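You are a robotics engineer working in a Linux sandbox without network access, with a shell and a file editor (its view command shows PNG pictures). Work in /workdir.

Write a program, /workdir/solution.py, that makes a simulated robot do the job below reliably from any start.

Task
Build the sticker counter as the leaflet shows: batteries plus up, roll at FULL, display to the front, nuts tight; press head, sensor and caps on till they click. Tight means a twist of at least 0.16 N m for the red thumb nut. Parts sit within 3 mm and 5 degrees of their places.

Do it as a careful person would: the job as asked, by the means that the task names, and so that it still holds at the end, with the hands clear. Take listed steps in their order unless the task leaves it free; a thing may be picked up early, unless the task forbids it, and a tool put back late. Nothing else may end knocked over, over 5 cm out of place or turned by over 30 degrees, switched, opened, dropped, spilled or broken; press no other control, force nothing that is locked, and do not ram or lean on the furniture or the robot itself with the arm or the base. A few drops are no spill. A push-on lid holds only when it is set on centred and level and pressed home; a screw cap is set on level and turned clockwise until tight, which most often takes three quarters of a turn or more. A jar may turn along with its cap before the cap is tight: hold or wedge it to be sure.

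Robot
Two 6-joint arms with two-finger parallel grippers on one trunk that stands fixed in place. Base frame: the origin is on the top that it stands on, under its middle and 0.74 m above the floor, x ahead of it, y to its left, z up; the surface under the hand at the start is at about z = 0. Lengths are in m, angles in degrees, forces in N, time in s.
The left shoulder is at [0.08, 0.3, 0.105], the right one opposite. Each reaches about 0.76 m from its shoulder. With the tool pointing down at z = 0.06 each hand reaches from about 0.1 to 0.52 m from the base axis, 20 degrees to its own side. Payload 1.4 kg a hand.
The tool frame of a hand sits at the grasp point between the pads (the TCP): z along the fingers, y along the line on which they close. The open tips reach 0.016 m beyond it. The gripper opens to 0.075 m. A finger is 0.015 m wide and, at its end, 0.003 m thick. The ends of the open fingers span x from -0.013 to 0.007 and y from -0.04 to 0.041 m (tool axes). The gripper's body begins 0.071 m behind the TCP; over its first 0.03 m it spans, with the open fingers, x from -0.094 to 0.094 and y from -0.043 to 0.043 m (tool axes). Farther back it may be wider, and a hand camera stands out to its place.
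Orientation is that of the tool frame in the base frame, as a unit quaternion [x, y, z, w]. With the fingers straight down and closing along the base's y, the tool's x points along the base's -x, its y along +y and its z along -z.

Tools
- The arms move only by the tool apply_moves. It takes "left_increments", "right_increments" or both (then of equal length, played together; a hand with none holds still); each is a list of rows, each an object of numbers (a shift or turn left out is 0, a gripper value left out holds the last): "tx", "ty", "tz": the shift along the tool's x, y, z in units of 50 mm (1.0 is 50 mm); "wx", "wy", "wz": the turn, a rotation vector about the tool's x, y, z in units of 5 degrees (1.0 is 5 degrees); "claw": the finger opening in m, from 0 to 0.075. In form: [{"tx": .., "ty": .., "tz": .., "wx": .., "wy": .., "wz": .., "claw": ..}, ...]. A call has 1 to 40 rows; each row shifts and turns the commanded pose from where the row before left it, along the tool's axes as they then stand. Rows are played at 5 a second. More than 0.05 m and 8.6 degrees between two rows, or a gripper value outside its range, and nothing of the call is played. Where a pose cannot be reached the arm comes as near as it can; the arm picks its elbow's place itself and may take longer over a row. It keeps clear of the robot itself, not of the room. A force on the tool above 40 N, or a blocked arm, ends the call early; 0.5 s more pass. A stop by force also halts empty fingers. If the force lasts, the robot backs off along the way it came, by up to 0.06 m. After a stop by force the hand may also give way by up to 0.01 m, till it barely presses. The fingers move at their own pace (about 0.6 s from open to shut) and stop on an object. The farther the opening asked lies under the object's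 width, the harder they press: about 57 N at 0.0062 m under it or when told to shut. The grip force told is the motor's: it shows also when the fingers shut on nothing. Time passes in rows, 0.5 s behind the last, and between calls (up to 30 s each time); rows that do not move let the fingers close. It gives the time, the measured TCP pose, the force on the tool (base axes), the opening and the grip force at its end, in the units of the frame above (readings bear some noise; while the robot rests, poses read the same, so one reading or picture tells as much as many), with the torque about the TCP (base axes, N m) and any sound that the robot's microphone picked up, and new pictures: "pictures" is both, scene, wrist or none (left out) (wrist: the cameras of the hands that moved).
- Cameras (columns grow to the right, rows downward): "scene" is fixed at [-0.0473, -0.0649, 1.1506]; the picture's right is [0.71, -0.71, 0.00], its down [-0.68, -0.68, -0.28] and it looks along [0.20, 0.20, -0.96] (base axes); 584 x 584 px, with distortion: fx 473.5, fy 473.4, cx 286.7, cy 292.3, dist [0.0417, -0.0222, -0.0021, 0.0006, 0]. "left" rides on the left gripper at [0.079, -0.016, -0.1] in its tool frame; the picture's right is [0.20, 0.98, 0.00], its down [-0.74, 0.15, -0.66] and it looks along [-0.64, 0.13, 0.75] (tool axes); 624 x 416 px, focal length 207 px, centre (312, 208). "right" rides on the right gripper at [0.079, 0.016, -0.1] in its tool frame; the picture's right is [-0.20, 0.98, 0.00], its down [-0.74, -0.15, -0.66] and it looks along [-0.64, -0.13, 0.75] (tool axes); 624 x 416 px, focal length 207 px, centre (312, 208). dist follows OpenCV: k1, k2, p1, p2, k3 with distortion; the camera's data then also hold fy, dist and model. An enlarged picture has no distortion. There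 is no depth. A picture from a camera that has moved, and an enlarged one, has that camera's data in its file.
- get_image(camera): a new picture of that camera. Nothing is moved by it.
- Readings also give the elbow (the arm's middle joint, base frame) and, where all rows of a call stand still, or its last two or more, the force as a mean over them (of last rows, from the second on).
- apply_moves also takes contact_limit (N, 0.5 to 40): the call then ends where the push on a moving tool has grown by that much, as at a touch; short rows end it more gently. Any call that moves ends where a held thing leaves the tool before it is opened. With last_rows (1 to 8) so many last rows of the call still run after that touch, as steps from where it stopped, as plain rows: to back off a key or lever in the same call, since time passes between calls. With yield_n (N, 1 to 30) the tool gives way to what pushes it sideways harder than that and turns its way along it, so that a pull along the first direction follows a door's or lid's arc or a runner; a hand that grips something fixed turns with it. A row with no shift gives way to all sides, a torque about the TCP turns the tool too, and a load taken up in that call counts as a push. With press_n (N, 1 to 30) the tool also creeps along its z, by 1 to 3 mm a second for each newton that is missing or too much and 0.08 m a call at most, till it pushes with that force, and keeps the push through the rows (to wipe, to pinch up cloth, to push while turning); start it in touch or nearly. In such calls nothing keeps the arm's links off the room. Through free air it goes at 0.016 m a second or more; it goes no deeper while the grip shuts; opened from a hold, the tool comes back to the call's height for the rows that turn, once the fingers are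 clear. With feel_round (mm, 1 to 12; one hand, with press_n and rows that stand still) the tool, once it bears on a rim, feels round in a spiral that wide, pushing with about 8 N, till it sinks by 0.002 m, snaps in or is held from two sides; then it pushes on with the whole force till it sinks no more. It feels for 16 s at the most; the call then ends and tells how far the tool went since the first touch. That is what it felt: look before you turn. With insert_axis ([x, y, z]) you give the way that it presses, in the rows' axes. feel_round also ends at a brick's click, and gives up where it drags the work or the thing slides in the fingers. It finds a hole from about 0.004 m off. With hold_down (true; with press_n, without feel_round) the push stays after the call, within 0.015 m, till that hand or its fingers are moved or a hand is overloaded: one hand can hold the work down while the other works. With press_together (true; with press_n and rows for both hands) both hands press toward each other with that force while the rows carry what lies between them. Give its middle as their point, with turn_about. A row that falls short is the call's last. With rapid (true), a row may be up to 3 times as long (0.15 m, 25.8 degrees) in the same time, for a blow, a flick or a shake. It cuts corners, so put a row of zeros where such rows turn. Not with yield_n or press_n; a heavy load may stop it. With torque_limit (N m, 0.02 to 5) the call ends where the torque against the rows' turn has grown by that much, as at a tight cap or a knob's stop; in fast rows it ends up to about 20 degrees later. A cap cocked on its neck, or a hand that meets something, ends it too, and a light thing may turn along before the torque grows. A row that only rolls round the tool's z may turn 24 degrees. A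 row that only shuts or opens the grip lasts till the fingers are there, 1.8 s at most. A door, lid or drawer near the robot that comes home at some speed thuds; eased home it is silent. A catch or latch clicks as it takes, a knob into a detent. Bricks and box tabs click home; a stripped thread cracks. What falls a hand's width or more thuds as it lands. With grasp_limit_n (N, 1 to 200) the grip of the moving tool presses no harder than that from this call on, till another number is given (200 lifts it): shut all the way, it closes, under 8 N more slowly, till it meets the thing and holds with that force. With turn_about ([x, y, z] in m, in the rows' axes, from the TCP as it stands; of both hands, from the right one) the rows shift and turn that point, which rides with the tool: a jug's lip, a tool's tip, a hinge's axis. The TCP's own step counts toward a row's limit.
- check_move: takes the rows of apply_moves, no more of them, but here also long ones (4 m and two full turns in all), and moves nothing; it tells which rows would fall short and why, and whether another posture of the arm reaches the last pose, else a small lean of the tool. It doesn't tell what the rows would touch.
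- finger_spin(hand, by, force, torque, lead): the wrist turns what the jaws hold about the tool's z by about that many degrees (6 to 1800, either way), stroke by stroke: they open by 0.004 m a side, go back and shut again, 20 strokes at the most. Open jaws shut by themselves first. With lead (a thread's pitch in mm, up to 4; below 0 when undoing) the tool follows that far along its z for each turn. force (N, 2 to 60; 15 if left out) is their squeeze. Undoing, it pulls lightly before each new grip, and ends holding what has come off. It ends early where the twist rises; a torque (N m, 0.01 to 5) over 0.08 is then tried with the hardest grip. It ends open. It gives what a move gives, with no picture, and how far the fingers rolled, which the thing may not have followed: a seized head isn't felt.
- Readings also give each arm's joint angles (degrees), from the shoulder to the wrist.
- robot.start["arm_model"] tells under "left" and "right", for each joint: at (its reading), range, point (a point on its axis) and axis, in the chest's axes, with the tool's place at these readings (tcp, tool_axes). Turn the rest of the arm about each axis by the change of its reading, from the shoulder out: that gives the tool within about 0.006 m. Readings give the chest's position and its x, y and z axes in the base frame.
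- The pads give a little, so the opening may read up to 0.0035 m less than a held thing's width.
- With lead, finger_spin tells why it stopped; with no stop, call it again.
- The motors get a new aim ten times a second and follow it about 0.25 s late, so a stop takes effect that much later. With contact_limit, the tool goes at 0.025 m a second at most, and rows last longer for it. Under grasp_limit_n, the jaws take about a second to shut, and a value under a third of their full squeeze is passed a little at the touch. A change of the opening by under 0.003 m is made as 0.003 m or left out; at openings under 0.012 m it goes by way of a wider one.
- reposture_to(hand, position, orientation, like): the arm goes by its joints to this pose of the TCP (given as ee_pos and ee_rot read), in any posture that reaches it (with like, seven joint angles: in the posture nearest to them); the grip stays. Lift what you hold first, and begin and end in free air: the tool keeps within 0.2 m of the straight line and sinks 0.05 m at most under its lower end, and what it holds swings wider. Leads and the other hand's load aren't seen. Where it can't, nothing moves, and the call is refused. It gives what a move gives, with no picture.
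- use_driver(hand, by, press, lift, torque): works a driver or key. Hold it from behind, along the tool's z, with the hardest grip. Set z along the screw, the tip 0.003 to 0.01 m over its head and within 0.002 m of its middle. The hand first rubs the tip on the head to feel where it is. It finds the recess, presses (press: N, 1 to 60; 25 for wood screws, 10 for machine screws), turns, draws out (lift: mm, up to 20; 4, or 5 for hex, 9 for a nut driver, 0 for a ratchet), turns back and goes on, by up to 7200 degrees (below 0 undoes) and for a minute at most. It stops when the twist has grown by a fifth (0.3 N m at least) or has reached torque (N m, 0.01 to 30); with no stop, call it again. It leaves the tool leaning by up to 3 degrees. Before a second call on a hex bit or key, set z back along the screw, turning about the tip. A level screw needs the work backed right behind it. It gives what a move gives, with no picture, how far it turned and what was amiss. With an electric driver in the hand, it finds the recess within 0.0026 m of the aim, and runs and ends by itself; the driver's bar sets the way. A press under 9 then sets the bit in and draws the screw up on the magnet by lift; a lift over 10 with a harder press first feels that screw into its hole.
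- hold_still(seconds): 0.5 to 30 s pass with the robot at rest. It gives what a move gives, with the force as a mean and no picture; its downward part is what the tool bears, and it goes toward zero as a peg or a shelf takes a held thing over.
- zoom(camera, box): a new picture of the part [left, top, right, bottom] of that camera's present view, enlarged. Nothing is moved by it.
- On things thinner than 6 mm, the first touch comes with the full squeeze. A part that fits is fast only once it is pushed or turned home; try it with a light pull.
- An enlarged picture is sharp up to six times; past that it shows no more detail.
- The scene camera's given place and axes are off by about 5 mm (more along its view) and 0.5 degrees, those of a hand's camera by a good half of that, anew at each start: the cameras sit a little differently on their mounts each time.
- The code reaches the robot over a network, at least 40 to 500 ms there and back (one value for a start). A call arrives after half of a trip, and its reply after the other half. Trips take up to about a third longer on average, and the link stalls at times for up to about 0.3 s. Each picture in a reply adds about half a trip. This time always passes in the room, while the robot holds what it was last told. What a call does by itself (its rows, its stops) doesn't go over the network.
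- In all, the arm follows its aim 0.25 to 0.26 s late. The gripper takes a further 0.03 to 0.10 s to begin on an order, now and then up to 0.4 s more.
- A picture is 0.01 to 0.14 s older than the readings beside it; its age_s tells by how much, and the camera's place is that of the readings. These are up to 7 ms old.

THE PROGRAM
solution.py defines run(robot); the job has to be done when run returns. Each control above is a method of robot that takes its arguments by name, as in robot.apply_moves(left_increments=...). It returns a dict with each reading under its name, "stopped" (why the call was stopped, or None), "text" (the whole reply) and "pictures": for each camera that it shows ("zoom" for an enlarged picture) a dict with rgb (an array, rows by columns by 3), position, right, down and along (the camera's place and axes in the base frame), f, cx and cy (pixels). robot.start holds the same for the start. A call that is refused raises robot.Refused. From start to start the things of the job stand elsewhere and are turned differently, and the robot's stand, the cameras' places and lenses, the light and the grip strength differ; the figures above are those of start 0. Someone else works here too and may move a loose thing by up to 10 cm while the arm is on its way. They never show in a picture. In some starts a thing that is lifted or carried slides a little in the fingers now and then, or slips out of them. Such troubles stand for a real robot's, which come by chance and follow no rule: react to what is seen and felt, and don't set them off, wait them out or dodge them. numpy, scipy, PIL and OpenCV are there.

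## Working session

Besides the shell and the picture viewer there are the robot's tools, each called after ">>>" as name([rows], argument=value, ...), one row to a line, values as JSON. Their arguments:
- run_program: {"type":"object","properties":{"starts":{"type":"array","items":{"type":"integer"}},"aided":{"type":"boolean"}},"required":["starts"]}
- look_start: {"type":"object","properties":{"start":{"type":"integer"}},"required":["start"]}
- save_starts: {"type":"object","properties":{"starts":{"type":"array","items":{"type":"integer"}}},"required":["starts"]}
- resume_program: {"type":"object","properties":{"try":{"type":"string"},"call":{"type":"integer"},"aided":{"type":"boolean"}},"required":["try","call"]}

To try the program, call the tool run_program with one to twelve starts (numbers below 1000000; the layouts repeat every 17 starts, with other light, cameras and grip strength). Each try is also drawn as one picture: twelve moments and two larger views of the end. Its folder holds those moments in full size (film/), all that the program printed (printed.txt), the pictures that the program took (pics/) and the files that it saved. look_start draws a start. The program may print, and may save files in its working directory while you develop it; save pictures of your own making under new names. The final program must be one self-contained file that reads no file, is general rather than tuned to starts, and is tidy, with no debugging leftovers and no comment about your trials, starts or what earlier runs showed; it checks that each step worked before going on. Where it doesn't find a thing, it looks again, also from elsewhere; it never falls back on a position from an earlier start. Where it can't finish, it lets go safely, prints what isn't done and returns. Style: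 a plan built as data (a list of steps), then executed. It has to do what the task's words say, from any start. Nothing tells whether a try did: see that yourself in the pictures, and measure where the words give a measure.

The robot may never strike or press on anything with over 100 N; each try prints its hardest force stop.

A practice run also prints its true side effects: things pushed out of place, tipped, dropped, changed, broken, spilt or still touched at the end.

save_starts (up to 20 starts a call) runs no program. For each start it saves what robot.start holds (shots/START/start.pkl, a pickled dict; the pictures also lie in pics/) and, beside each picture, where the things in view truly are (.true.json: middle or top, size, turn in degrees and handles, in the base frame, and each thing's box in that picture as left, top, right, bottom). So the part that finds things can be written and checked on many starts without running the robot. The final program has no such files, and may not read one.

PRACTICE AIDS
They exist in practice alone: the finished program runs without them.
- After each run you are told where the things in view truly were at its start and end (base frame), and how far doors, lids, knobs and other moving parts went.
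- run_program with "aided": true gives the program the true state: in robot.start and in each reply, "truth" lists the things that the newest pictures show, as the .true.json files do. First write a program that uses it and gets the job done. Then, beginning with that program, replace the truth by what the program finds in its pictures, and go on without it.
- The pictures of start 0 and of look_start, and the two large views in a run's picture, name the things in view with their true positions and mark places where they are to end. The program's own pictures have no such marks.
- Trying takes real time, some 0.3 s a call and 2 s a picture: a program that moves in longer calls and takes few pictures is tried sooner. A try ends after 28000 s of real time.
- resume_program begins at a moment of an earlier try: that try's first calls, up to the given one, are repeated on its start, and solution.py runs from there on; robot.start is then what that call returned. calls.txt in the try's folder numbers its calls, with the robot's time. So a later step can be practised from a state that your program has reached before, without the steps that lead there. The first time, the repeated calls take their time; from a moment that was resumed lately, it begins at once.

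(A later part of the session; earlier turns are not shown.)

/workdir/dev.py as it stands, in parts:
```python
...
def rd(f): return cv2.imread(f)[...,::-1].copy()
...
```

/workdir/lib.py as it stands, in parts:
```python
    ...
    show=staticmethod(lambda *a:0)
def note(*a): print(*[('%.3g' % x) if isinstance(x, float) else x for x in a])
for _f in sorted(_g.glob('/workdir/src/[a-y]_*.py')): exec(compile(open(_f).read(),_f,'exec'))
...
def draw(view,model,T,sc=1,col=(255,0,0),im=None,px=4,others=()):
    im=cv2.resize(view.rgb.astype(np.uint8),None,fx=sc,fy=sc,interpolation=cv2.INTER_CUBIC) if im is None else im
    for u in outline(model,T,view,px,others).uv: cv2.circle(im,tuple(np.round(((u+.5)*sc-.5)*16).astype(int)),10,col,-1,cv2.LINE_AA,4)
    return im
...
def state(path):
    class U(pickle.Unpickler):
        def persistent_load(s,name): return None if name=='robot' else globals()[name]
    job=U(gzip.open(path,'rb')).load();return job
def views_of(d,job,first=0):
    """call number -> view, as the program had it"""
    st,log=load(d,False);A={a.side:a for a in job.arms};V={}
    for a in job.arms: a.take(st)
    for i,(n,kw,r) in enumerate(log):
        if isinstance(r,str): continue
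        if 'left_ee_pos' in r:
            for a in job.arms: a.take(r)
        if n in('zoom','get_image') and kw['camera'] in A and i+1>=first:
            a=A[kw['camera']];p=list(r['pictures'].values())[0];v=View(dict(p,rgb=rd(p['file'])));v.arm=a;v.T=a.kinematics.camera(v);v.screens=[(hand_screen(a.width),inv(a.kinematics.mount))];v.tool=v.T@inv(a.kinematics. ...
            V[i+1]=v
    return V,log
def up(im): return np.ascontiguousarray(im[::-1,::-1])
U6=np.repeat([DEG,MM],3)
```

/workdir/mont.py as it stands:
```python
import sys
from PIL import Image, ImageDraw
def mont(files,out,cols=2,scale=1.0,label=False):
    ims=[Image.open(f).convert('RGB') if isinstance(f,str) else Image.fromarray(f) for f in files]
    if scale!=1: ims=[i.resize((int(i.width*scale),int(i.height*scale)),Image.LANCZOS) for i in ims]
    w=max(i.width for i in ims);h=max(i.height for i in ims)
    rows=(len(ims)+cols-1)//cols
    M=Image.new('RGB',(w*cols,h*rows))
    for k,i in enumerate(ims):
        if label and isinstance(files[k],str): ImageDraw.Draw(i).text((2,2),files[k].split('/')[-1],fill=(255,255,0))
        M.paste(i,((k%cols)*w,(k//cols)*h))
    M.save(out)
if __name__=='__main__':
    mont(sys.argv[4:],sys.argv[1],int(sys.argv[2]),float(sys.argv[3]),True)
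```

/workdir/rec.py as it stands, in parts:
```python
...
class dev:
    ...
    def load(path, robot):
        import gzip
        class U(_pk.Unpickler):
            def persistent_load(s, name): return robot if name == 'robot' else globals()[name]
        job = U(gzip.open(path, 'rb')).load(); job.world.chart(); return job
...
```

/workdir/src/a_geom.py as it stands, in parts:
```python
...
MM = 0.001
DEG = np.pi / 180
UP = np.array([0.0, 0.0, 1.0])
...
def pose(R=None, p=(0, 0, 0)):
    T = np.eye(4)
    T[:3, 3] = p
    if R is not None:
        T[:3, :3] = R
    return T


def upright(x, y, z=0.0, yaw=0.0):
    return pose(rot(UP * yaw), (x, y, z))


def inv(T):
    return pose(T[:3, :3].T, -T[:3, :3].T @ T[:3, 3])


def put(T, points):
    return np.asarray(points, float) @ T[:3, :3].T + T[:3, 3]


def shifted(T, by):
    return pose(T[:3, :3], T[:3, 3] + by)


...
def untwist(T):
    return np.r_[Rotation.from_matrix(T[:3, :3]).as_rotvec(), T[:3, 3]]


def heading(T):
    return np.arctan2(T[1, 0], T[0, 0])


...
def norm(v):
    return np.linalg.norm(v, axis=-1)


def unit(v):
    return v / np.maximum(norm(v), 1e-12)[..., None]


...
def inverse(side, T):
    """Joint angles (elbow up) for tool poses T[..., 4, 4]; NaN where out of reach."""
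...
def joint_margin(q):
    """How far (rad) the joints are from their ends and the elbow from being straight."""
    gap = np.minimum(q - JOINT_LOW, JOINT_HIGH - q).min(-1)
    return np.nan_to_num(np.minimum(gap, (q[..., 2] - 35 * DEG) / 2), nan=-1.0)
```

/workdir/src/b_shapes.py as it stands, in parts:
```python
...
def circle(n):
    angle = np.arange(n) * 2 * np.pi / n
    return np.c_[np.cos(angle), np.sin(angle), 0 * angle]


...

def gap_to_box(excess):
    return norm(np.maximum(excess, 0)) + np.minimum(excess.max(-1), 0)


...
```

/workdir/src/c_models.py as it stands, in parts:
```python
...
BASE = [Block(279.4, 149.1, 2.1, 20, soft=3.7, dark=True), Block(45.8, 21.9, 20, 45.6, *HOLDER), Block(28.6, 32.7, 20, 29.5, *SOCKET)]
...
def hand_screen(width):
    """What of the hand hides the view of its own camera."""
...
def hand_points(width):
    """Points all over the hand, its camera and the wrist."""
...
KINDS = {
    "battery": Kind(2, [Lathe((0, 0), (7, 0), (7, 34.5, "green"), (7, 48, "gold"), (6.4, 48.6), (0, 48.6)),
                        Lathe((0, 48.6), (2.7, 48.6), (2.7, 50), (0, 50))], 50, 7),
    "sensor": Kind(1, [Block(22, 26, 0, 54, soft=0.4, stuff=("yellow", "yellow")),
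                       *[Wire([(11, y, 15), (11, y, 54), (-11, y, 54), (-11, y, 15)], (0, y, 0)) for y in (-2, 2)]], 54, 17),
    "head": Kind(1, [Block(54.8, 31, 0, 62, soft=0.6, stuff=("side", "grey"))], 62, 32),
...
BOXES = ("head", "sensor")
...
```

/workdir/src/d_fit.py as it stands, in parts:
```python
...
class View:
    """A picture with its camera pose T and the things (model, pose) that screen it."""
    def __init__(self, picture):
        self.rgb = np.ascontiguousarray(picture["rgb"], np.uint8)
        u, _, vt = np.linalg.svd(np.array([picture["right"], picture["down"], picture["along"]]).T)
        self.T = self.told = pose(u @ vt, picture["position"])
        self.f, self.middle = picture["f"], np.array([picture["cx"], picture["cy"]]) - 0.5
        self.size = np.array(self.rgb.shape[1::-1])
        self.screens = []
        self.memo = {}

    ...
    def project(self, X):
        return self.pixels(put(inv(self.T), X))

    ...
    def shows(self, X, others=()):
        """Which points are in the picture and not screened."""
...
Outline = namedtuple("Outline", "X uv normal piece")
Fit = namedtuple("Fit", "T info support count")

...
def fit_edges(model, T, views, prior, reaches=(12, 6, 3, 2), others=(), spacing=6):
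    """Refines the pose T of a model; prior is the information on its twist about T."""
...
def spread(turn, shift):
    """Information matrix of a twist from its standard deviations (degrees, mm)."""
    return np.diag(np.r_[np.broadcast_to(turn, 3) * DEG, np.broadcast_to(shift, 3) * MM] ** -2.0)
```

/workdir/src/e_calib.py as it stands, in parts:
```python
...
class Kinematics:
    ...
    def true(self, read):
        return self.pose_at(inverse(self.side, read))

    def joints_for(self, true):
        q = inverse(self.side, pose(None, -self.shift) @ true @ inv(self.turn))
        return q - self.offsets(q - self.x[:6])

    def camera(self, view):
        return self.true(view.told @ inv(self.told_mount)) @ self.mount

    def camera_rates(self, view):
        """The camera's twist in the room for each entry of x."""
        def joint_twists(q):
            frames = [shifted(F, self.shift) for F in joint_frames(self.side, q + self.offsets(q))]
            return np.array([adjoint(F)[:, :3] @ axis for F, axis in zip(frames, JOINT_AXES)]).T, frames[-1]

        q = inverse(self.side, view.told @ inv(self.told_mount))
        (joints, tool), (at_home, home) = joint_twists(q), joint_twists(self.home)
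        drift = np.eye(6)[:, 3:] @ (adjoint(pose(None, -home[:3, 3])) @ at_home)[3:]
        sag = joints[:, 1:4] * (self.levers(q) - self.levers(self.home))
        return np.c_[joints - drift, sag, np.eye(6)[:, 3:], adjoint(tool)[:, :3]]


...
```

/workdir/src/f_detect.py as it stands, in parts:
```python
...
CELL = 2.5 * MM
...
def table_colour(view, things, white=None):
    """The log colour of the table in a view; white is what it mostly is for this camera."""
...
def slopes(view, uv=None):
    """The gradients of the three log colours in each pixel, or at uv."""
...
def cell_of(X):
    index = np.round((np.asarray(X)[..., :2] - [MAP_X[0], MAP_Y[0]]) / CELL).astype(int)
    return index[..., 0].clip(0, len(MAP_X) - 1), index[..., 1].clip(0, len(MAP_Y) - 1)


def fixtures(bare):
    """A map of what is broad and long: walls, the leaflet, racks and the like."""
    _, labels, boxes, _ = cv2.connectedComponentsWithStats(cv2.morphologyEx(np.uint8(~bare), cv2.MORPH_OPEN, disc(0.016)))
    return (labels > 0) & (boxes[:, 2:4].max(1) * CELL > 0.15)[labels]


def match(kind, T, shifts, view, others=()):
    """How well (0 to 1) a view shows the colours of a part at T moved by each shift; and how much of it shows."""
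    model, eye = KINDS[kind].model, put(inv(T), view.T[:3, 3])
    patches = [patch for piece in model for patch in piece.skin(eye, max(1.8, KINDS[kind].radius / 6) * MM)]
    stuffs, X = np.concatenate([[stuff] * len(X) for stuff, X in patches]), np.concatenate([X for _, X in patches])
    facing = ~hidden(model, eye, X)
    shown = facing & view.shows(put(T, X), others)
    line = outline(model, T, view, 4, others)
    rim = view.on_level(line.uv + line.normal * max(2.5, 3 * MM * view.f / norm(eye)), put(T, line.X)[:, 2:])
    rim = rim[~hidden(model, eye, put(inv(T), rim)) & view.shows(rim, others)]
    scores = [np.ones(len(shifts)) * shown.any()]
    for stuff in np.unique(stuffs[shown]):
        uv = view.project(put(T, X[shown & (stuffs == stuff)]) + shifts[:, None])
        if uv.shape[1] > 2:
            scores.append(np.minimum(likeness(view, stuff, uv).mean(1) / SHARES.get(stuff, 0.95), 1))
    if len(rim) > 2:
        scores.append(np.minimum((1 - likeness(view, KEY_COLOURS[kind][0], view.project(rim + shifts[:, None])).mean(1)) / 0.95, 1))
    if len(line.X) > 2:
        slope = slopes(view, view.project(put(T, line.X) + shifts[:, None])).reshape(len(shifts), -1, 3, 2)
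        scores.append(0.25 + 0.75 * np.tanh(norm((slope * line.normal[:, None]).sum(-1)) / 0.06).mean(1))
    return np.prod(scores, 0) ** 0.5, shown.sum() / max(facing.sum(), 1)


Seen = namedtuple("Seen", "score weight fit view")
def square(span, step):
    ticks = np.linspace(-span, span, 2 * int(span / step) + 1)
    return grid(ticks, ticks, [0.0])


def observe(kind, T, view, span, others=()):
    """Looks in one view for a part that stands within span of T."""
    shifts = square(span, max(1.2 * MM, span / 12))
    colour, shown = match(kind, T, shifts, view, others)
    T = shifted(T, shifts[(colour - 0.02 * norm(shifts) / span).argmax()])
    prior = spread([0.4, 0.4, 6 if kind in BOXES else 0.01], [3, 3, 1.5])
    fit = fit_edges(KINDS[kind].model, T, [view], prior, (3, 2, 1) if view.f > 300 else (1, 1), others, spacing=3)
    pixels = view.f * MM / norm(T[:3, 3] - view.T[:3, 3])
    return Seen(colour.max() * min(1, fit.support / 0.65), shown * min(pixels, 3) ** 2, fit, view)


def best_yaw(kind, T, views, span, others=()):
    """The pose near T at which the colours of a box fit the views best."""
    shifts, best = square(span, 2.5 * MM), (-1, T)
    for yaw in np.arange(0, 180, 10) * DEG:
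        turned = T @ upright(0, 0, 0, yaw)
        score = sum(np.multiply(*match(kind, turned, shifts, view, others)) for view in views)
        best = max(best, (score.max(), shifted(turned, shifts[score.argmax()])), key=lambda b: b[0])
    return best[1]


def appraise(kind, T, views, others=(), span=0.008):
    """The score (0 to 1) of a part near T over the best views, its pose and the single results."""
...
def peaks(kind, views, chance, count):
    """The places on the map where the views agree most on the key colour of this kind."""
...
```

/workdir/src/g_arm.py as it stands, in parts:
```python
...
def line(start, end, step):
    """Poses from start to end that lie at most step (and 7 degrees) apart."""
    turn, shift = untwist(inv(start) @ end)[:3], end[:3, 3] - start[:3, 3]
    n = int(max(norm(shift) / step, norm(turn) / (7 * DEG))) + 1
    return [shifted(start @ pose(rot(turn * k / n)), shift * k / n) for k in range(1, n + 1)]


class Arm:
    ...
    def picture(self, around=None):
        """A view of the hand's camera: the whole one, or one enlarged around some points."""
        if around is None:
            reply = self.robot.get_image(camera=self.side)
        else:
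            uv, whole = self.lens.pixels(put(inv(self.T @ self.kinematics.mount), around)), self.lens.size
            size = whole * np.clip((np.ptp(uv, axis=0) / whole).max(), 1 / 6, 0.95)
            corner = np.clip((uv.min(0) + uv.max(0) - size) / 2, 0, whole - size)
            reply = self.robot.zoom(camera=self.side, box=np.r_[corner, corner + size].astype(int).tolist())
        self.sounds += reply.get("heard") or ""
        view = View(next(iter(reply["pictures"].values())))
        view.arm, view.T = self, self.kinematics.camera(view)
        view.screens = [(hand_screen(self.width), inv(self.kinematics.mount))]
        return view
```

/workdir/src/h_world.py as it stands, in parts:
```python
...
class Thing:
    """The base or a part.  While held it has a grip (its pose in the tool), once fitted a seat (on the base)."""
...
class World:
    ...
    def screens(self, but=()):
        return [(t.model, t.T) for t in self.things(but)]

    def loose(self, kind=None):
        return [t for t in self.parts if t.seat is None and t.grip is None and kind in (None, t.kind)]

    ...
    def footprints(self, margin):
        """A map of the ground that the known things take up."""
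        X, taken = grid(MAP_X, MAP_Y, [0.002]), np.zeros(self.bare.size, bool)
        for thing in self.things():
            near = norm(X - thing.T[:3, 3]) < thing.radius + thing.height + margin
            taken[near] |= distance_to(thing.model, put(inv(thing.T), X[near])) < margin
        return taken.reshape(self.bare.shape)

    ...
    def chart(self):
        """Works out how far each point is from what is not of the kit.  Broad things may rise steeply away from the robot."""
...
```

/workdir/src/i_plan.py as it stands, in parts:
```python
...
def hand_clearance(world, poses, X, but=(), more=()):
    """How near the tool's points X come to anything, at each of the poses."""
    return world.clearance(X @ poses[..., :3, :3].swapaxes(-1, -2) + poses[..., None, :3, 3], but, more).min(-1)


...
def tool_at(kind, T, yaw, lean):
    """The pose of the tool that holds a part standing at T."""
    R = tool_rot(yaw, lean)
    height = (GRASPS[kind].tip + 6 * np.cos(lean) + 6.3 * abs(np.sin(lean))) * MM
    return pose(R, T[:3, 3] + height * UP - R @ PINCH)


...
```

```bash
cd /workdir; python3 - <<'E'
p='src/g_arm.py';s=open(p).read()
s=s.replace("view.arm, view.T = self, self.kinematics.camera(view)","view.arm, view.read, view.T = self, self.read, self.T @ self.kinematics.mount")
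open(p,'w').write(s)
p='src/e_calib.py';s=open(p).read()
s=s.replace("self.true(view.told @ inv(self.told_mount)) @ self.mount","self.true(view.read) @ self.mount").replace("q = inverse(self.side, view.told @ inv(self.told_mount))","q = inverse(self.side, view.read)")
open(p,'w').write(s)
p='src/d_fit.py';s=open(p).read()
s=s.replace("self.T = self.told = pose(","self.T = pose(")
s=s.replace('"T info support count")','"T info support count pieces", defaults=[None])')
open(p,'w').write(s)
p='src/b_shapes.py';s=open(p).read()
s=s.replace('''def gap_to_box(''','''class Shifted(Piece):
    """A piece of another model, set in at a place."""

    def __init__(self, piece, by):
        self.piece, self.by, self.centre = piece, by, piece.centre + by
        if piece.planes is not None:
            self.planes = piece.planes + np.outer(piece.planes[:, :3] @ by, [0, 0, 0, 1])

    def edges(self, eye, step):
        return ((X + self.by, D, N) for X, D, N in self.piece.edges(eye - self.by, step))


def gap_to_box(''')
open(p,'w').write(s)
p='src/d_fit.py';s=open(p).read()
s=s.replace(''' pieces", defaults=[None])''','")')
open(p,'w').write(s)
p='lib.py';s=open(p).read()
s=s.replace("v.arm=a;v.T=","v.arm=a;v.read=a.read;v.T=")
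s+='''
def cases(pattern,tag):
    """recorded close-range measurements, with the world as it was"""
    for d in sorted(glob.glob('/workdir/runs/'+pattern)):
        job=state(d+'/state00.pkl');A={a.side:a for a in job.arms};w=job.world
        for c in pickle.load(open(d+'/close.pkl','rb')):
            if c['tag']!=tag: continue
            w.base.T=c['base'];w.parts=[]
            for kind,T,seat,grip in c['parts']: p=Thing(kind,T);p.seat=seat;p.grip=grip;w.parts.append(p)
            c['part']=w.parts[c['subject']] if c['subject'] is not None else None
            def make(x):
                a=A[x['side']];v=View(dict(x['pic'],rgb=rd('/workdir/'+x['pic']['file'])));v.arm=a;a.read=v.read=x['read'];a.width=x['width'];v.T=a.kinematics.camera(v)
                v.screens=[(hand_screen(a.width),inv(a.kinematics.mount))];v.white=table_colour(v,w.screens(),a.white);return v
            c['id']='%s:%d'%(d.split('start')[1],c['views'][-1]['call']);c['get']=lambda c=c:[make(x) for x in c['views']]
            yield c,job
'''
open(p,'w').write(s)
E
cat > t.py <<'E'
from lib import *
def assembly(w): return BASE+[Shifted(q,p.seat[:3,3]) for p in w.parts if p.seat is not None for q in p.model]
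R=[]
for k,(c,job) in enumerate(cases('017_*','base')):
    if k%3 and c['id'] not in('19:891','19:918','21:179','24:133','24:163'): continue
    w=job.world;V=c['get']();held=[(p.model,V[0].arm.T@p.grip) for p in w.parts if p.grip is not None];loose=[(p.model,p.T) for p in w.loose()]
    a=fit_edges(BASE,w.base.T,V,spread(.5,3),(6,3,2,1),w.screens([w.base])+held)
    M=assembly(w)
    b=fit_edges(M,w.base.T,V[:1],spread(1,4),(8,4,2),loose+held)
    b2=fit_edges(M,b.T,V,spread(.5,2),(3,2,1),loose+held)
    p=fit_edges(BASE[:1],b2.T,V[:1],spread(.01,.01),(2,),w.screens([w.base])+held+[(BASE[1:],b2.T)])
    at=put(inv(a.T),held[0][1][:3,3]) if held else np.zeros(3)
    dd=(put(b2.T,at)-put(a.T,at))/MM
    R.append((a.support,b.support,b2.support,p.support,p.count,*abs(dd)))
    if min(a.support,b2.support)<.52 or norm(dd[:2])>.7 or p.support<.6: print(c['id'],c['kind'],'%.2f %d | %.2f %.2f %d | plate %.2f %d'%(a.support,a.count,b.support,b2.support,b2.count,p.support,p.count),dd)
np.set_printoptions(precision=2);print(np.percentile(R,[0,10,50,90,100],axis=0))
E
time python3 t.py
```

```text
17:394 nut 0.69 108 | 0.76 0.68 454 | plate 0.86 34 [ 0.31 -1.15 -1.23]
17:640 roller 0.68 329 | 0.69 0.65 982 | plate 0.68 64 [0.81 0.26 0.07]
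17:683 cap 0.69 214 | 0.68 0.64 888 | plate 0.80 71 [-0.38  0.66  0.42]
17:723 cap 0.64 165 | 0.67 0.56 871 | plate 0.67 65 [-0.7  -1.15  1.79]
18:484 nut 0.61 177 | 0.43 0.39 613 | plate 0.82 29 [-0.31  0.2   0.07]
18:696 cap 0.30 290 | 0.57 0.54 1254 | plate 0.73 70 [-1.99 -0.59  2.03]
19:392 platter 0.82 318 | 0.74 0.72 639 | plate 0.95 77 [-0.47  0.9  -0.95]
19:430 roll 0.77 329 | 0.75 0.70 871 | plate 0.94 76 [-0.37  0.77 -0.73]
19:540 nut 0.70 322 | 0.72 0.62 862 | plate 0.93 73 [-1.19  0.42 -1.57]
19:556 nut 0.69 335 | 0.72 0.61 910 | plate 0.93 75 [-1.14  0.51 -1.45]
19:576 nut 0.69 380 | 0.71 0.61 955 | plate 0.92 76 [-1.01  0.45 -1.21]
19:787 roller 0.56 414 | 0.56 0.53 936 | plate 0.51 40 [-1.67 -1.2   1.3 ]
19:800 roller 0.56 391 | 0.58 0.55 889 | plate 0.49 41 [-1.78 -1.3   1.59]
19:824 roller 0.54 391 | 0.55 0.52 901 | plate 0.44 41 [-2.04 -1.5   1.77]
19:891 cap 0.41 214 | 0.57 0.54 1000 | plate 0.44 43 [-0.08  2.88 -1.42]
19:909 cap 0.56 209 | 0.57 0.52 1018 | plate 0.45 45 [-3.48 -2.19  2.61]
19:918 cap 0.35 187 | 0.56 0.53 984 | plate 0.44 45 [-2.22  1.65  1.18]
21:179 bush 0.41 363 | 0.66 0.66 551 | plate 0.93 57 [-3.68 -1.83  3.28]
24:133 sensor 0.32 450 | 0.69 0.65 573 | plate 0.84 66 [-1.34 -1.18  5.84]
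24:155 sensor 0.34 420 | 0.67 0.65 541 | plate 0.83 65 [-1.48 -1.67  5.38]
24:163 sensor 0.33 432 | 0.44 0.67 545 | plate 0.80 66 [-1.5  -1.72  5.24]
24:382 nut 0.67 386 | 0.61 0.57 877 | plate 0.92 81 [-0.51  2.03 -2.18]
24:509 nut 0.62 360 | 0.61 0.59 756 | plate 0.93 51 [-0.62  0.85 -1.  ]
24:523 nut 0.61 322 | 0.59 0.58 708 | plate 0.92 50 [-0.65  0.97 -0.96]
24:537 nut 0.63 324 | 0.59 0.55 733 | plate 0.89 50 [-0.92  1.01 -0.92]
29:286 platter 0.43 213 | 0.65 0.65 507 | plate 0.83 33 [ 2.23 -1.32 -1.87]
29:709 cap 0.65 137 | 0.70 0.66 751 | plate 0.79 51 [-1.52  0.05 -0.1 ]
33:168 head 0.26 435 | 0.77 0.81 439 | plate 0.95 69 [-0.32  0.95  2.92]
33:402 nut 0.77 242 | 0.70 0.66 783 | plate 0.94 74 [-0.53  1.02 -1.08]
33:744 cap 0.64 221 | 0.63 0.55 1034 | plate 0.62 45 [-2.03 -1.87  1.31]
33:771 cap 0.83 118 | 0.69 0.54 640 | plate 0.79 60 [ 1.49 -1.09 -1.29]
[[  0.26   0.43   0.39   0.44  24.     0.     0.     0.  ]
 [  0.57   0.6    0.56   0.71  40.     0.     0.     0.01]
 [  0.7    0.7    0.66   0.92  61.     0.07   0.09   0.18]
 [  0.77   0.75   0.74   0.95  81.5    1.26   1.15   1.51]
 [  0.83   0.79   0.81   0.95 103.     3.68   2.88   5.84]]
real	1m27.222s
user	1m26.275s
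sys	0m0.407s
```

```bash
cd /workdir; cat > t.py <<'E'
from lib import *
def assembly(w): return BASE+[Shifted(q,p.seat[:3,3]) for p in w.parts if p.seat is not None for q in p.model]
ims=[]
for pat,ids in(('017_start19',['19:824']),('017_start33',['33:744'])):
  for k,(c,job) in enumerate(cases(pat,'base')):
    if c['id'] not in ids: continue
    w=job.world;V=c['get']();held=[(p.model,V[0].arm.T@p.grip) for p in w.parts if p.grip is not None];loose=[(p.model,p.T) for p in w.loose()]
    a=fit_edges(BASE,w.base.T,V,spread(.5,3),(6,3,2,1),w.screens([w.base])+held)
    M=assembly(w)
    b=fit_edges(M,w.base.T,V[:1],spread(1,4),(8,4,2),loose+held)
    b2=fit_edges(M,b.T,V,spread(.5,2),(3,2,1),loose+held)
    print(untwist(inv(w.base.T)@a.T)/U6,untwist(inv(w.base.T)@b2.T)/U6)
    for v,sc in zip(V,(2,1.25)):
        im=draw(v,M,a.T,sc,(0,255,0),px=5,others=held);im=up(draw(v,M,b2.T,sc,(255,0,255),im,px=5,others=held));ims.append(im[150:,200:1000] if sc==2 else im)
mont(ims,'v/a.png',2)
E
python3 t.py
```

```text
[ 0.22  0.39 -0.66  3.26  1.44  0.04] [ 0.39  0.14 -0.11  1.05 -0.39  1.73]
[0.64 0.5  0.05 2.37 0.82 1.01] [ 0.79  0.09  0.28  0.68 -0.96  2.07]
```

View /workdir/v/a.png

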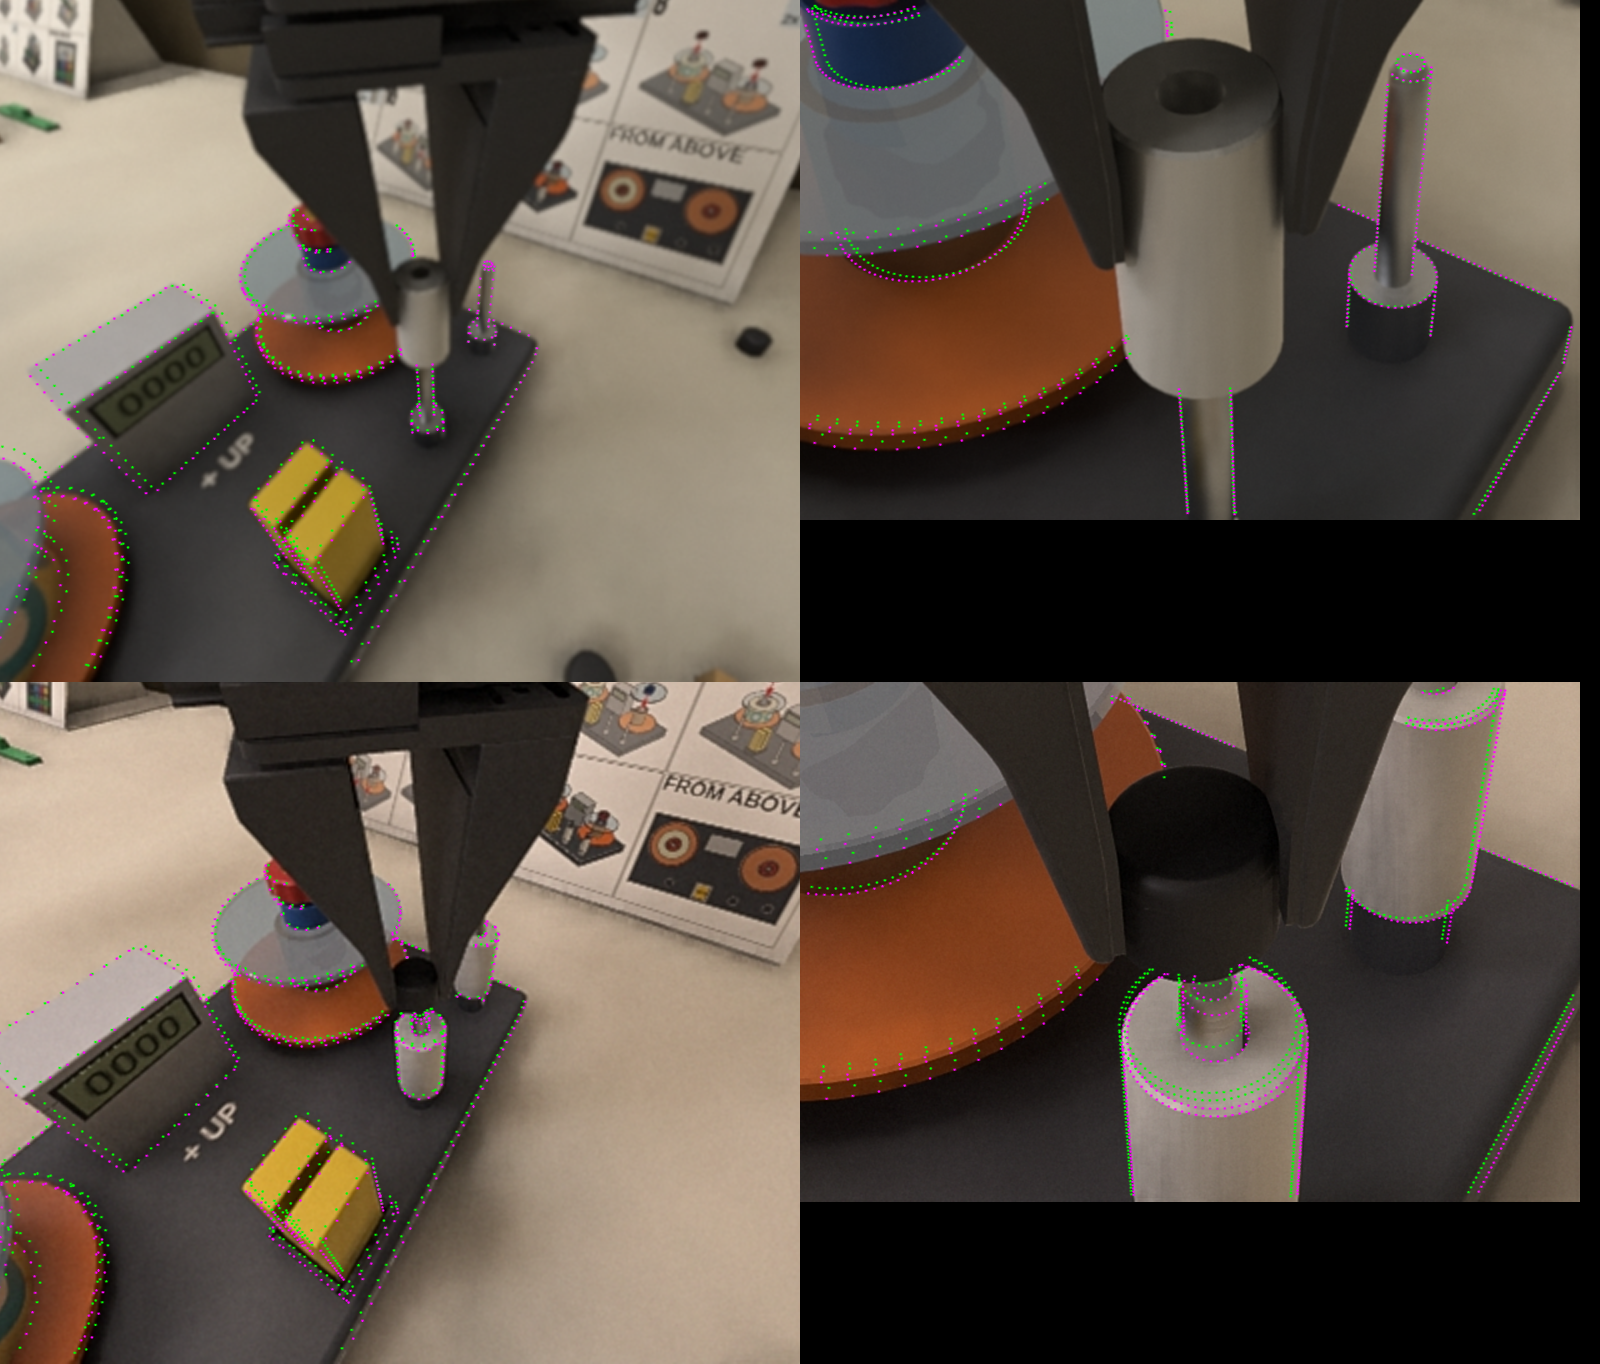

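```bash
cd /workdir; python3 - <<'E'
p='src/f_detect.py';s=open(p).read()
a=s.index("    if len(line.X) > 2:\n        slope");b=s.index("Seen = ")
s=s[:a]+'''    edges = np.ones(len(shifts))
    if len(line.X) > 2:
        slope = slopes(view, view.project(put(T, line.X) + shifts[:, None])).reshape(len(shifts), -1, 3, 2)
        edges = 0.25 + 0.75 * np.tanh(norm((slope * line.normal[:, None]).sum(-1)) / 0.06).mean(1)
    return Match((np.prod(scores, 0) * edges) ** 0.5, edges, shown.sum() / max(facing.sum(), 1))


'''+s[b:]
s=s.replace('''def match(kind, T, shifts, view, others=()):
    """How well (0 to 1) a view shows the colours of a part at T moved by each shift; and how much of it shows."""''','''Match = namedtuple("Match", "score edges shown")


def match(kind, T, shifts, view, others=()):
    """How well (0 to 1) a view shows a part at T moved by each shift: in all, and by its edges alone; and how much of it shows."""''')
a=s.index("def observe");b=s.index("def best_yaw")
s=s[:a]+'''def observe(kind, T, view, span, others=()):
    """Looks in one view for a part that stands within span of T."""
    shifts, close = square(span, max(1.2 * MM, span / 12)), view.f > 300
    found = match(kind, T, shifts, view, others)
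    starts = [shifts[(merit - 0.02 * norm(shifts) / span).argmax()] for merit in found[:1 + close]]
    starts = np.unique(starts, axis=0)
    if close:
        sight = unit(view.T[:3, 3] - T[:3, 3])
        starts = [by + depth * sight for depth in (0, 6 * MM, -4 * MM) for by in starts]
    prior = spread([0.5, 0.5, 6 if kind in BOXES else 0.01], [3, 3, 3 if close else 1.5])
    fit = max((fit_edges(KINDS[kind].model, shifted(T, by), [view], prior, (4, 2, 1) if close else (1, 1), others, 3) for by in starts),
              key=lambda fit: fit.support)
    colour = max(found.score.max(), match(kind, fit.T, np.zeros((1, 3)), view, others).score[0])
    pixels = view.f * MM / norm(T[:3, 3] - view.T[:3, 3])
    return Seen(colour * min(1, fit.support / 0.65), found.shown * min(pixels, 3) ** 2, fit, view)


'''+s[b:]
s=s.replace("score = sum(np.multiply(*match(kind, turned, shifts, view, others)) for view in views)","score = sum(found.score * found.shown for found in (match(kind, turned, shifts, view, others) for view in views))")
open(p,'w').write(s)
E
cat > t.py <<'E'
from lib import *
import collections
R=collections.defaultdict(list);np.set_printoptions(precision=2);rng=np.random.default_rng(0)
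for k,(c,job) in enumerate(cases('017_*','hover')):
    w=job.world;v=c['get']()[0];O=w.screens([c['part']]);s=observe(c['kind'],c['T'],v,.01,O)
    R[c['kind']].append((s.score,s.fit.support,s.fit.T[2,3]/MM))
    if s.fit.support<.5 and c['kind']!='nut' or s.score<.4: print(c['id'],c['kind'],'%.2f sup %.2f'%(s.score,s.fit.support),(s.fit.T-c['T'])[:3,3]/MM)
for k,r in R.items(): print(k,len(r),*np.percentile(r,[0,15,50,100],axis=0).T)
E
time python3 t.py
```

```text
17:349 flange 0.00 sup 0.03 [-2.57 -3.19 -0.67]
19:288 head 0.53 sup 0.46 [ 1.9   0.86 -0.51]
24:661 roller 0.24 sup 0.38 [2.82 1.76 1.35]
24:672 roller 0.11 sup 0.37 [ 2.08 -0.54  1.55]
29:238 platter 0.02 sup 0.06 [-1.51 -0.62  0.15]
29:644 roller 0.08 sup 0.52 [-2.09  0.7   0.6 ]
29:655 roller 0.07 sup 0.51 [-1.57 -0.81  0.31]
29:666 roller 0.05 sup 0.53 [-2.11 -0.04  0.87]
29:677 roller 0.05 sup 0.54 [-1.64 -0.53  0.81]
battery 23 [0.73 0.98 0.99 1.  ] [0.6  0.66 0.73 0.79] [-1.88 -0.18  0.95  6.76]
sensor 13 [0.74 0.8  0.83 0.9 ] [0.63 0.65 0.68 0.79] [-2.68 -2.01  0.19  1.48]
head 11 [0.53 0.58 0.67 0.93] [0.46 0.53 0.66 0.73] [-2.02 -0.59 -0.08  2.12]
bush 21 [0.7  0.82 0.84 0.93] [0.64 0.7  0.72 0.76] [-1.73 -0.99  0.43  4.81]
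platter 21 [0.02 0.7  0.75 0.8 ] [0.06 0.66 0.7  0.75] [-1.58 -0.61  0.9   9.5 ]
roll 8 [0.72 0.72 0.74 0.75] [0.69 0.73 0.78 0.8 ] [-1.46 -0.62  0.16  5.6 ]
core 7 [0.85 0.85 0.86 0.88] [0.78 0.78 0.81 0.82] [-1.48 -1.15 -0.77  2.23]
flange 16 [0.   0.9  0.91 0.92] [0.03 0.68 0.7  0.76] [-2.06 -1.6  -0.56  6.55]
nut 16 [0.52 0.56 0.61 0.67] [0.5  0.51 0.54 0.61] [0.44 0.74 1.95 3.23]
roller 21 [0.05 0.08 0.82 0.91] [0.37 0.52 0.65 0.7 ] [-1.83 -0.48  0.27  2.76]
cap 21 [0.92 0.94 0.95 0.97] [0.65 0.66 0.68 0.77] [-2.22 -1.31  0.17  5.41]
real	1m9.327s
user	1m7.196s
sys	0m1.845s
```

```bash
cd /workdir; cat > t.py <<'E'
from lib import *
ims=[];np.set_printoptions(precision=2)
for s,kind,xy in((24,'head',(.4237,-.3663)),(25,'roller',(.511,-.293)),(33,'battery',(.294,-.232))):
    d=f'runs/017_start{s}';job=state(d+'/state00.pkl');w=job.world;V,log=views_of(d,job);V={k:v for k,v in V.items() if 8<k<=job.calls}
    for v in V.values(): v.white=table_colour(v,w.screens(),v.arm.white)
    T=upright(*xy);views=list(V.values());O=w.screens()
    sc,T2,seen=appraise(kind,T,views[:-1] if s==99 else views,O)
    print(s,kind,'%.2f'%sc,T2[:2,3],heading(T2)/DEG,[([k for k in V if V[k] is x.view][0],round(x.score,2),round(x.weight,1),round(x.fit.support,2)) for x in seen],'foot',w.footprints(.004)[cell_of(T[:3,3])],'fix',fixtures(w.bare)[cell_of(T[:3,3])])
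    print('   peaks',[(p[:2,3]*1000).round().tolist() for p in peaks(kind,views[:17],1.,6)])
    for x in seen[:3]:
        v=x.view;sc=1 if v.f>300 else 4;im=draw(v,KINDS[kind].model,x.fit.T,sc,(255,0,255),px=4);u=(v.project(T[:3,3]+.02*UP)*sc).astype(int);im=np.pad(im,((200,200),(200,200),(0,0)))[u[1]:u[1]+400,u[0]:u[0]+400];ims.append(up(im))
mont(ims,'v/a.png',5,.8)
E
time python3 t.py
```

```text
    heard snap
    heard snap
    heard snap
    heard snap
    heard snap
    heard snap
24 head 0.43 [ 0.42 -0.37] 97.64277594626701 [(43, np.float64(0.41), np.float64(1.9), np.float64(0.37)), (54, np.float64(0.48), np.float64(1.2), np.float64(0.44)), (42, np.float64(0.36), np.float64(1.3), np.float64(0.34)), (53, np.float64(0.45), np.float64(1.1), np.float64(0.42)), (32, np.float64(0.56), np.float64(0.5), np.float64(0.47))] foot False fix False
   peaks [[418.0, -360.0], [145.0, -98.0], [360.0, -200.0], [275.0, -218.0], [113.0, 332.0], [23.0, 70.0]]
    heard snap
    heard snap
    heard snap
    heard snap
    heard snap
    heard snap
    heard snap
    heard snap
    heard snap
    heard snap
25 roller 0.83 [ 0.51 -0.29] 0.0002487283022356177 [(84, np.float64(0.88), np.float64(3.1), np.float64(0.76)), (81, np.float64(0.79), np.float64(1.7), np.float64(0.71)), (83, np.float64(0.83), np.float64(0.8), np.float64(0.74)), (80, np.float64(0.8), np.float64(0.5), np.float64(0.7)), (38, np.float64(0.8), np.float64(0.4), np.float64(0.71))] foot False fix False
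   peaks [[373.0, 325.0], [370.0, 427.0], [373.0, 392.0], [373.0, 360.0], [548.0, -590.0], [0.0, -158.0]]
    heard snap
    heard snap
    heard snap
    heard snap
    heard snap
    heard snap
    heard snap
    heard snap
    heard snap
    heard snap
33 battery 0.63 [ 0.29 -0.23] 3.6960533521148496e-05 [(74, np.float64(0.99), np.float64(1.5), np.float64(0.74)), (73, np.float64(0.98), np.float64(0.6), np.float64(0.71)), (26, np.float64(0.03), np.float64(0.7), np.float64(0.49)), (30, np.float64(0.11), np.float64(0.6), np.float64(0.71)), (40, np.float64(0.62), np.float64(0.6), np.float64(0.81))] foot False fix False
   peaks [[263.0, -445.0], [438.0, 582.0], [435.0, 690.0], [435.0, 637.0], [560.0, 825.0], [435.0, 670.0]]
real	0m27.895s
user	0m24.839s
sys	0m1.227s
```

View /workdir/v/a.png

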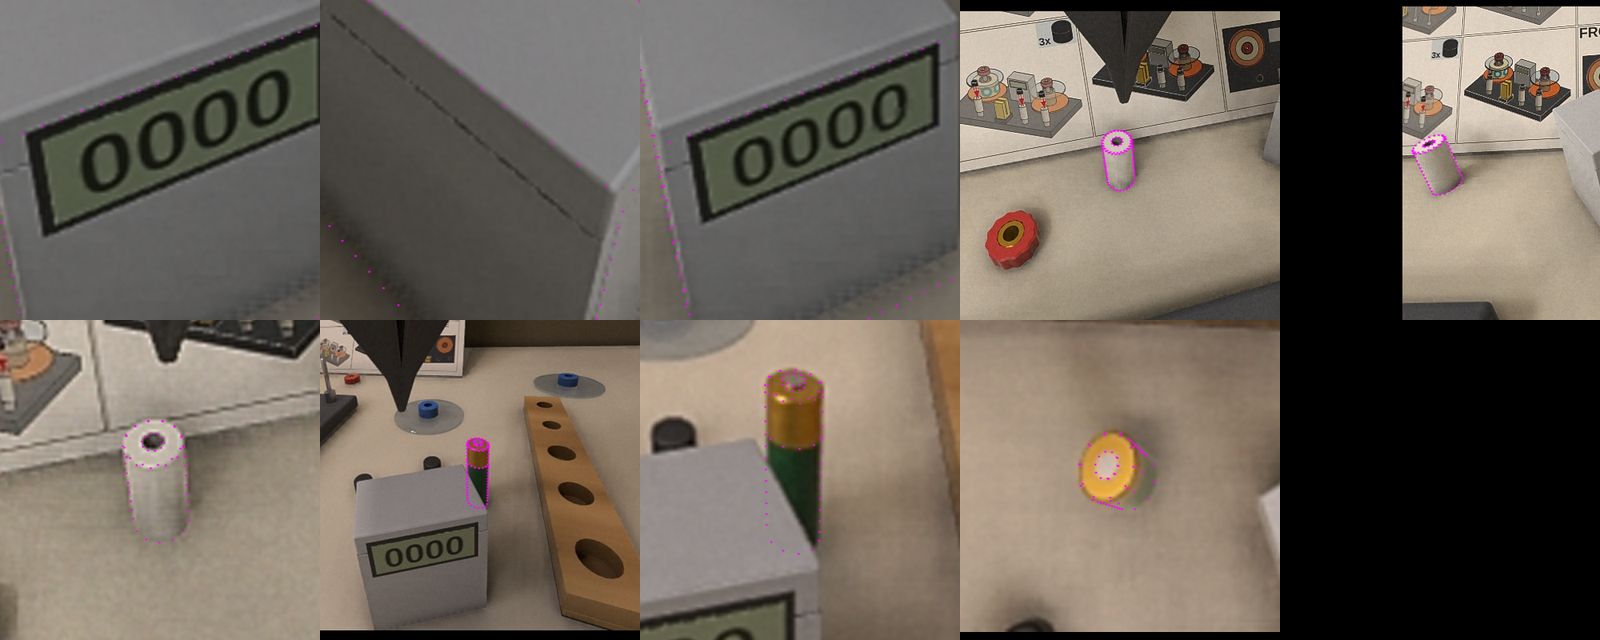

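```bash
cd /workdir; sed -i "s/^def note(\*a): print(/def note(*a):\n    if 'heard' not in str(a[0]): print(/" lib.py; for s in 21 26; do grep -c gripped runs/017_start$s/notes.txt;  grep -n "left the tool" -B6 runs/017_start$s/notes.txt | sed 's/  */ /g' | cut -c1-150; done; sed -n '/BUSH 2/,/PLATTER 1/p' runs/017_start18/notes.txt | grep -v "found\|display"| sed 's/  */ /g' | cut -c1-120; tail -22 runs/017_start22/notes.txt | grep "^\[" | cut -c1-120; grep "battery" runs/017_start18/notes.txt | head -4
cat > t.py <<'E'
from lib import *
job=state('runs/017_start18/state01.pkl');w=job.world;w.chart()
p=w.loose('battery')[0];print(p.T[:3,3]);a=job.arms[1]
for lean in (20,27,35,45,55):
    yaws=np.arange(-45,61,15)*DEG;P=np.array([tool_at('battery',p.T,y,lean*DEG) for y in yaws])
    print(lean,(joint_margin(a.kinematics.joints_for(P))/DEG).round(),(joint_margin(a.kinematics.joints_for(P+(pose(None,UP)-np.eye(4))*.035))/DEG).round(),(hand_clearance(w,P,hand_points(.032),[p])/MM).round())
im=np.uint8((w.top/.25).clip(0,1)*255);im=np.dstack([im,im,np.where(w.bare,90,im).astype(np.uint8)])
for q in w.parts: cv2.circle(im,tuple(int(x) for x in cell_of(q.T[:3,3])[::-1]),int(q.radius/CELL),(255,0,0),1)
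mont([up(im)],'v/a.png',1,1.6)
E
python3 t.py
```

```text
6
161-[176] over 103.2 [-0.3 -0.4] tilt [-0.1 0.3] F [ 0.3 -0.5 0. ] w 26.1
162-[179] in hand sup 0.81 n 222 [-0. 0.1 0. 0. 0. -0. ] 9
163-[179] base sup 0.44 n 363 [-0.1 -1.2 -0.9 3. -0.4 -0.5]
164-[179] SETBACK the base is not where it was [362.7 93.9 87.6]
165-[179] state 34 cpu 81 mem 245
166-[179] route 2 short -0.2 ends -0.2 40.0 least -0.2
167:[180] left {} stopped in row 10 (left hand): the held thing left the tool; the commanded pose is now the measured one F [-1. 0.7 0. ]
7
156-[167] direct right 3.8 [ 0. 75. 90.]
157-[167] route 2 short -1.1 ends 36.4 27.5 least 26.1
158-[169] hover 0.68 sup 0.75 [-0.7 1.5 3.9] [0.6 0.4 0. ]
159-[174] settled 3 [-0.1 -0.6 -1.1] bias [-0.5 0. -0.8]
160-[175] gripped 26.7 moved [ 0.6 -0.6 -0.3] F [-0.9 -0.5 0. ]
161-[176] route 2 short -2.0 ends 37.8 7.2 least 7.2
162:[177] right {} stopped in row 1 (right hand): the held thing left the tool; the commanded pose is now the measured one F [0.9 2.3 0.5]
[197] BUSH 2
[197] direct left 16.3 [ -35. -60. -150.]
[197] chosen left 12.3 [-35. -60. 135.] [200. 490. 0.]
[197] route 3 short 3.8 ends 21.3 7.2 least -5.6
[197] SETBACK there is no clear way None
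[197] state 35 cpu 121 mem 266
[197] look at [154.7 330.5 20. ] left
[197] route 0 short -0.5 ends 17.3 36.3 least 17.3
[200] look at [154.7 330.5 20. ] left
[200] route 0 short -11.3 ends 39.8 36.3 least 36.3
[203] look at [154.7 330.5 20. ] right
[203] route 0 short -12.6 ends 37.6 40.0 least 37.6
[204] route 0 short -2.0 ends 40.0 24.1 least 24.1
[207] direct left 13.1 [ -25. 90. -150.]
[207] chosen left 12.0 [-35. -60. 135.] [200. 490. 0.]
[207] route 0 short -2.7 ends 27.7 40.0 least 27.7
[208] route 3 short 4.8 ends 40.0 8.6 least -7.4
[210] hover 0.93 sup 0.74 [ 1.2 -5.9 0.4] [0.1 0. 0. ]
[214] left {} stopped in row 1 (left hand): the arm was blocked (forearm on something outside); the commanded pose is no
[216] left {} stopped in row 1 (left hand): the arm was blocked (forearm on something outside); the commanded pose is no
[217] left {} stopped in row 2 (left hand): the arm was blocked (forearm on something outside); the commanded pose is no
[218] left {} stopped in row 2 (left hand): the arm was blocked (forearm on something outside); the commanded pose is no
[218] settled 5 [ 17.9 -9.8 -53.2] bias [ 0. 0. -0.8]
[219] gripped 0 moved [ 0.2 -0.1 -0.5] F [-0.2 -1.4 1.9]
[221] SETBACK the fingers missed the bush None
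[221] state 35 cpu 134 mem 266
[221] look at [154. 335.8 20. ] left
[221] route 3 short 8.7 ends 8.5 36.3 least -5.8
[224] look at [154. 335.8 20. ] left
[224] route 0 short -8.8 ends 33.8 36.3 least 33.8
[227] look at [154. 335.8 20. ] right
[227] route 0 short -10.0 ends 35.0 40.0 least 35.0
[228] route 0 short -2.0 ends 40.0 18.6 least 18.6
[231] state 6 cpu 139 mem 266
[231] PLATTER 1
[42]    found battery [ 109.6 -119.7] 0.88
[42]    found battery [ 612.3 -139.6] 0.83
[71] SETBACK no hand can bring the battery to its place None
[81]    found battery [ 615.3 -136.9] 0.97
[ 0.61 -0.14  0.  ]
20 [-57. -57. -57. -57. -57. -57. -57. -57.] [-57. -57. -57. -57. -57. -57. -57. -57.] [0. 0. 0. 0. 0. 0. 0. 0.]
27 [-57. -57. -57.  -3.  -1.  -2. -57. -57.] [-57. -57. -57. -57. -57. -57. -57. -57.] [0. 0. 0. 0. 0. 0. 0. 0.]
35 [-57.  -1.   8.  12.  13.  12.   9.   2.] [-57. -57.   2.   7.   9.   8.   4. -57.] [0. 0. 0. 0. 0. 0. 0. 0.]
45 [-7. 11. 18. 22. 23. 22. 19. 13.] [-57.   7.  15.  19.  20.  19.  16.   9.] [-1. -4.  0.  0.  0.  0.  0.  0.]
55 [ 5. 19. 25. 29. 31. 30. 26. 20.] [-0. 16. 23. 27. 28. 28. 24. 18.] [-7. -4.  0.  0.  0.  0.  0.  0.]
```

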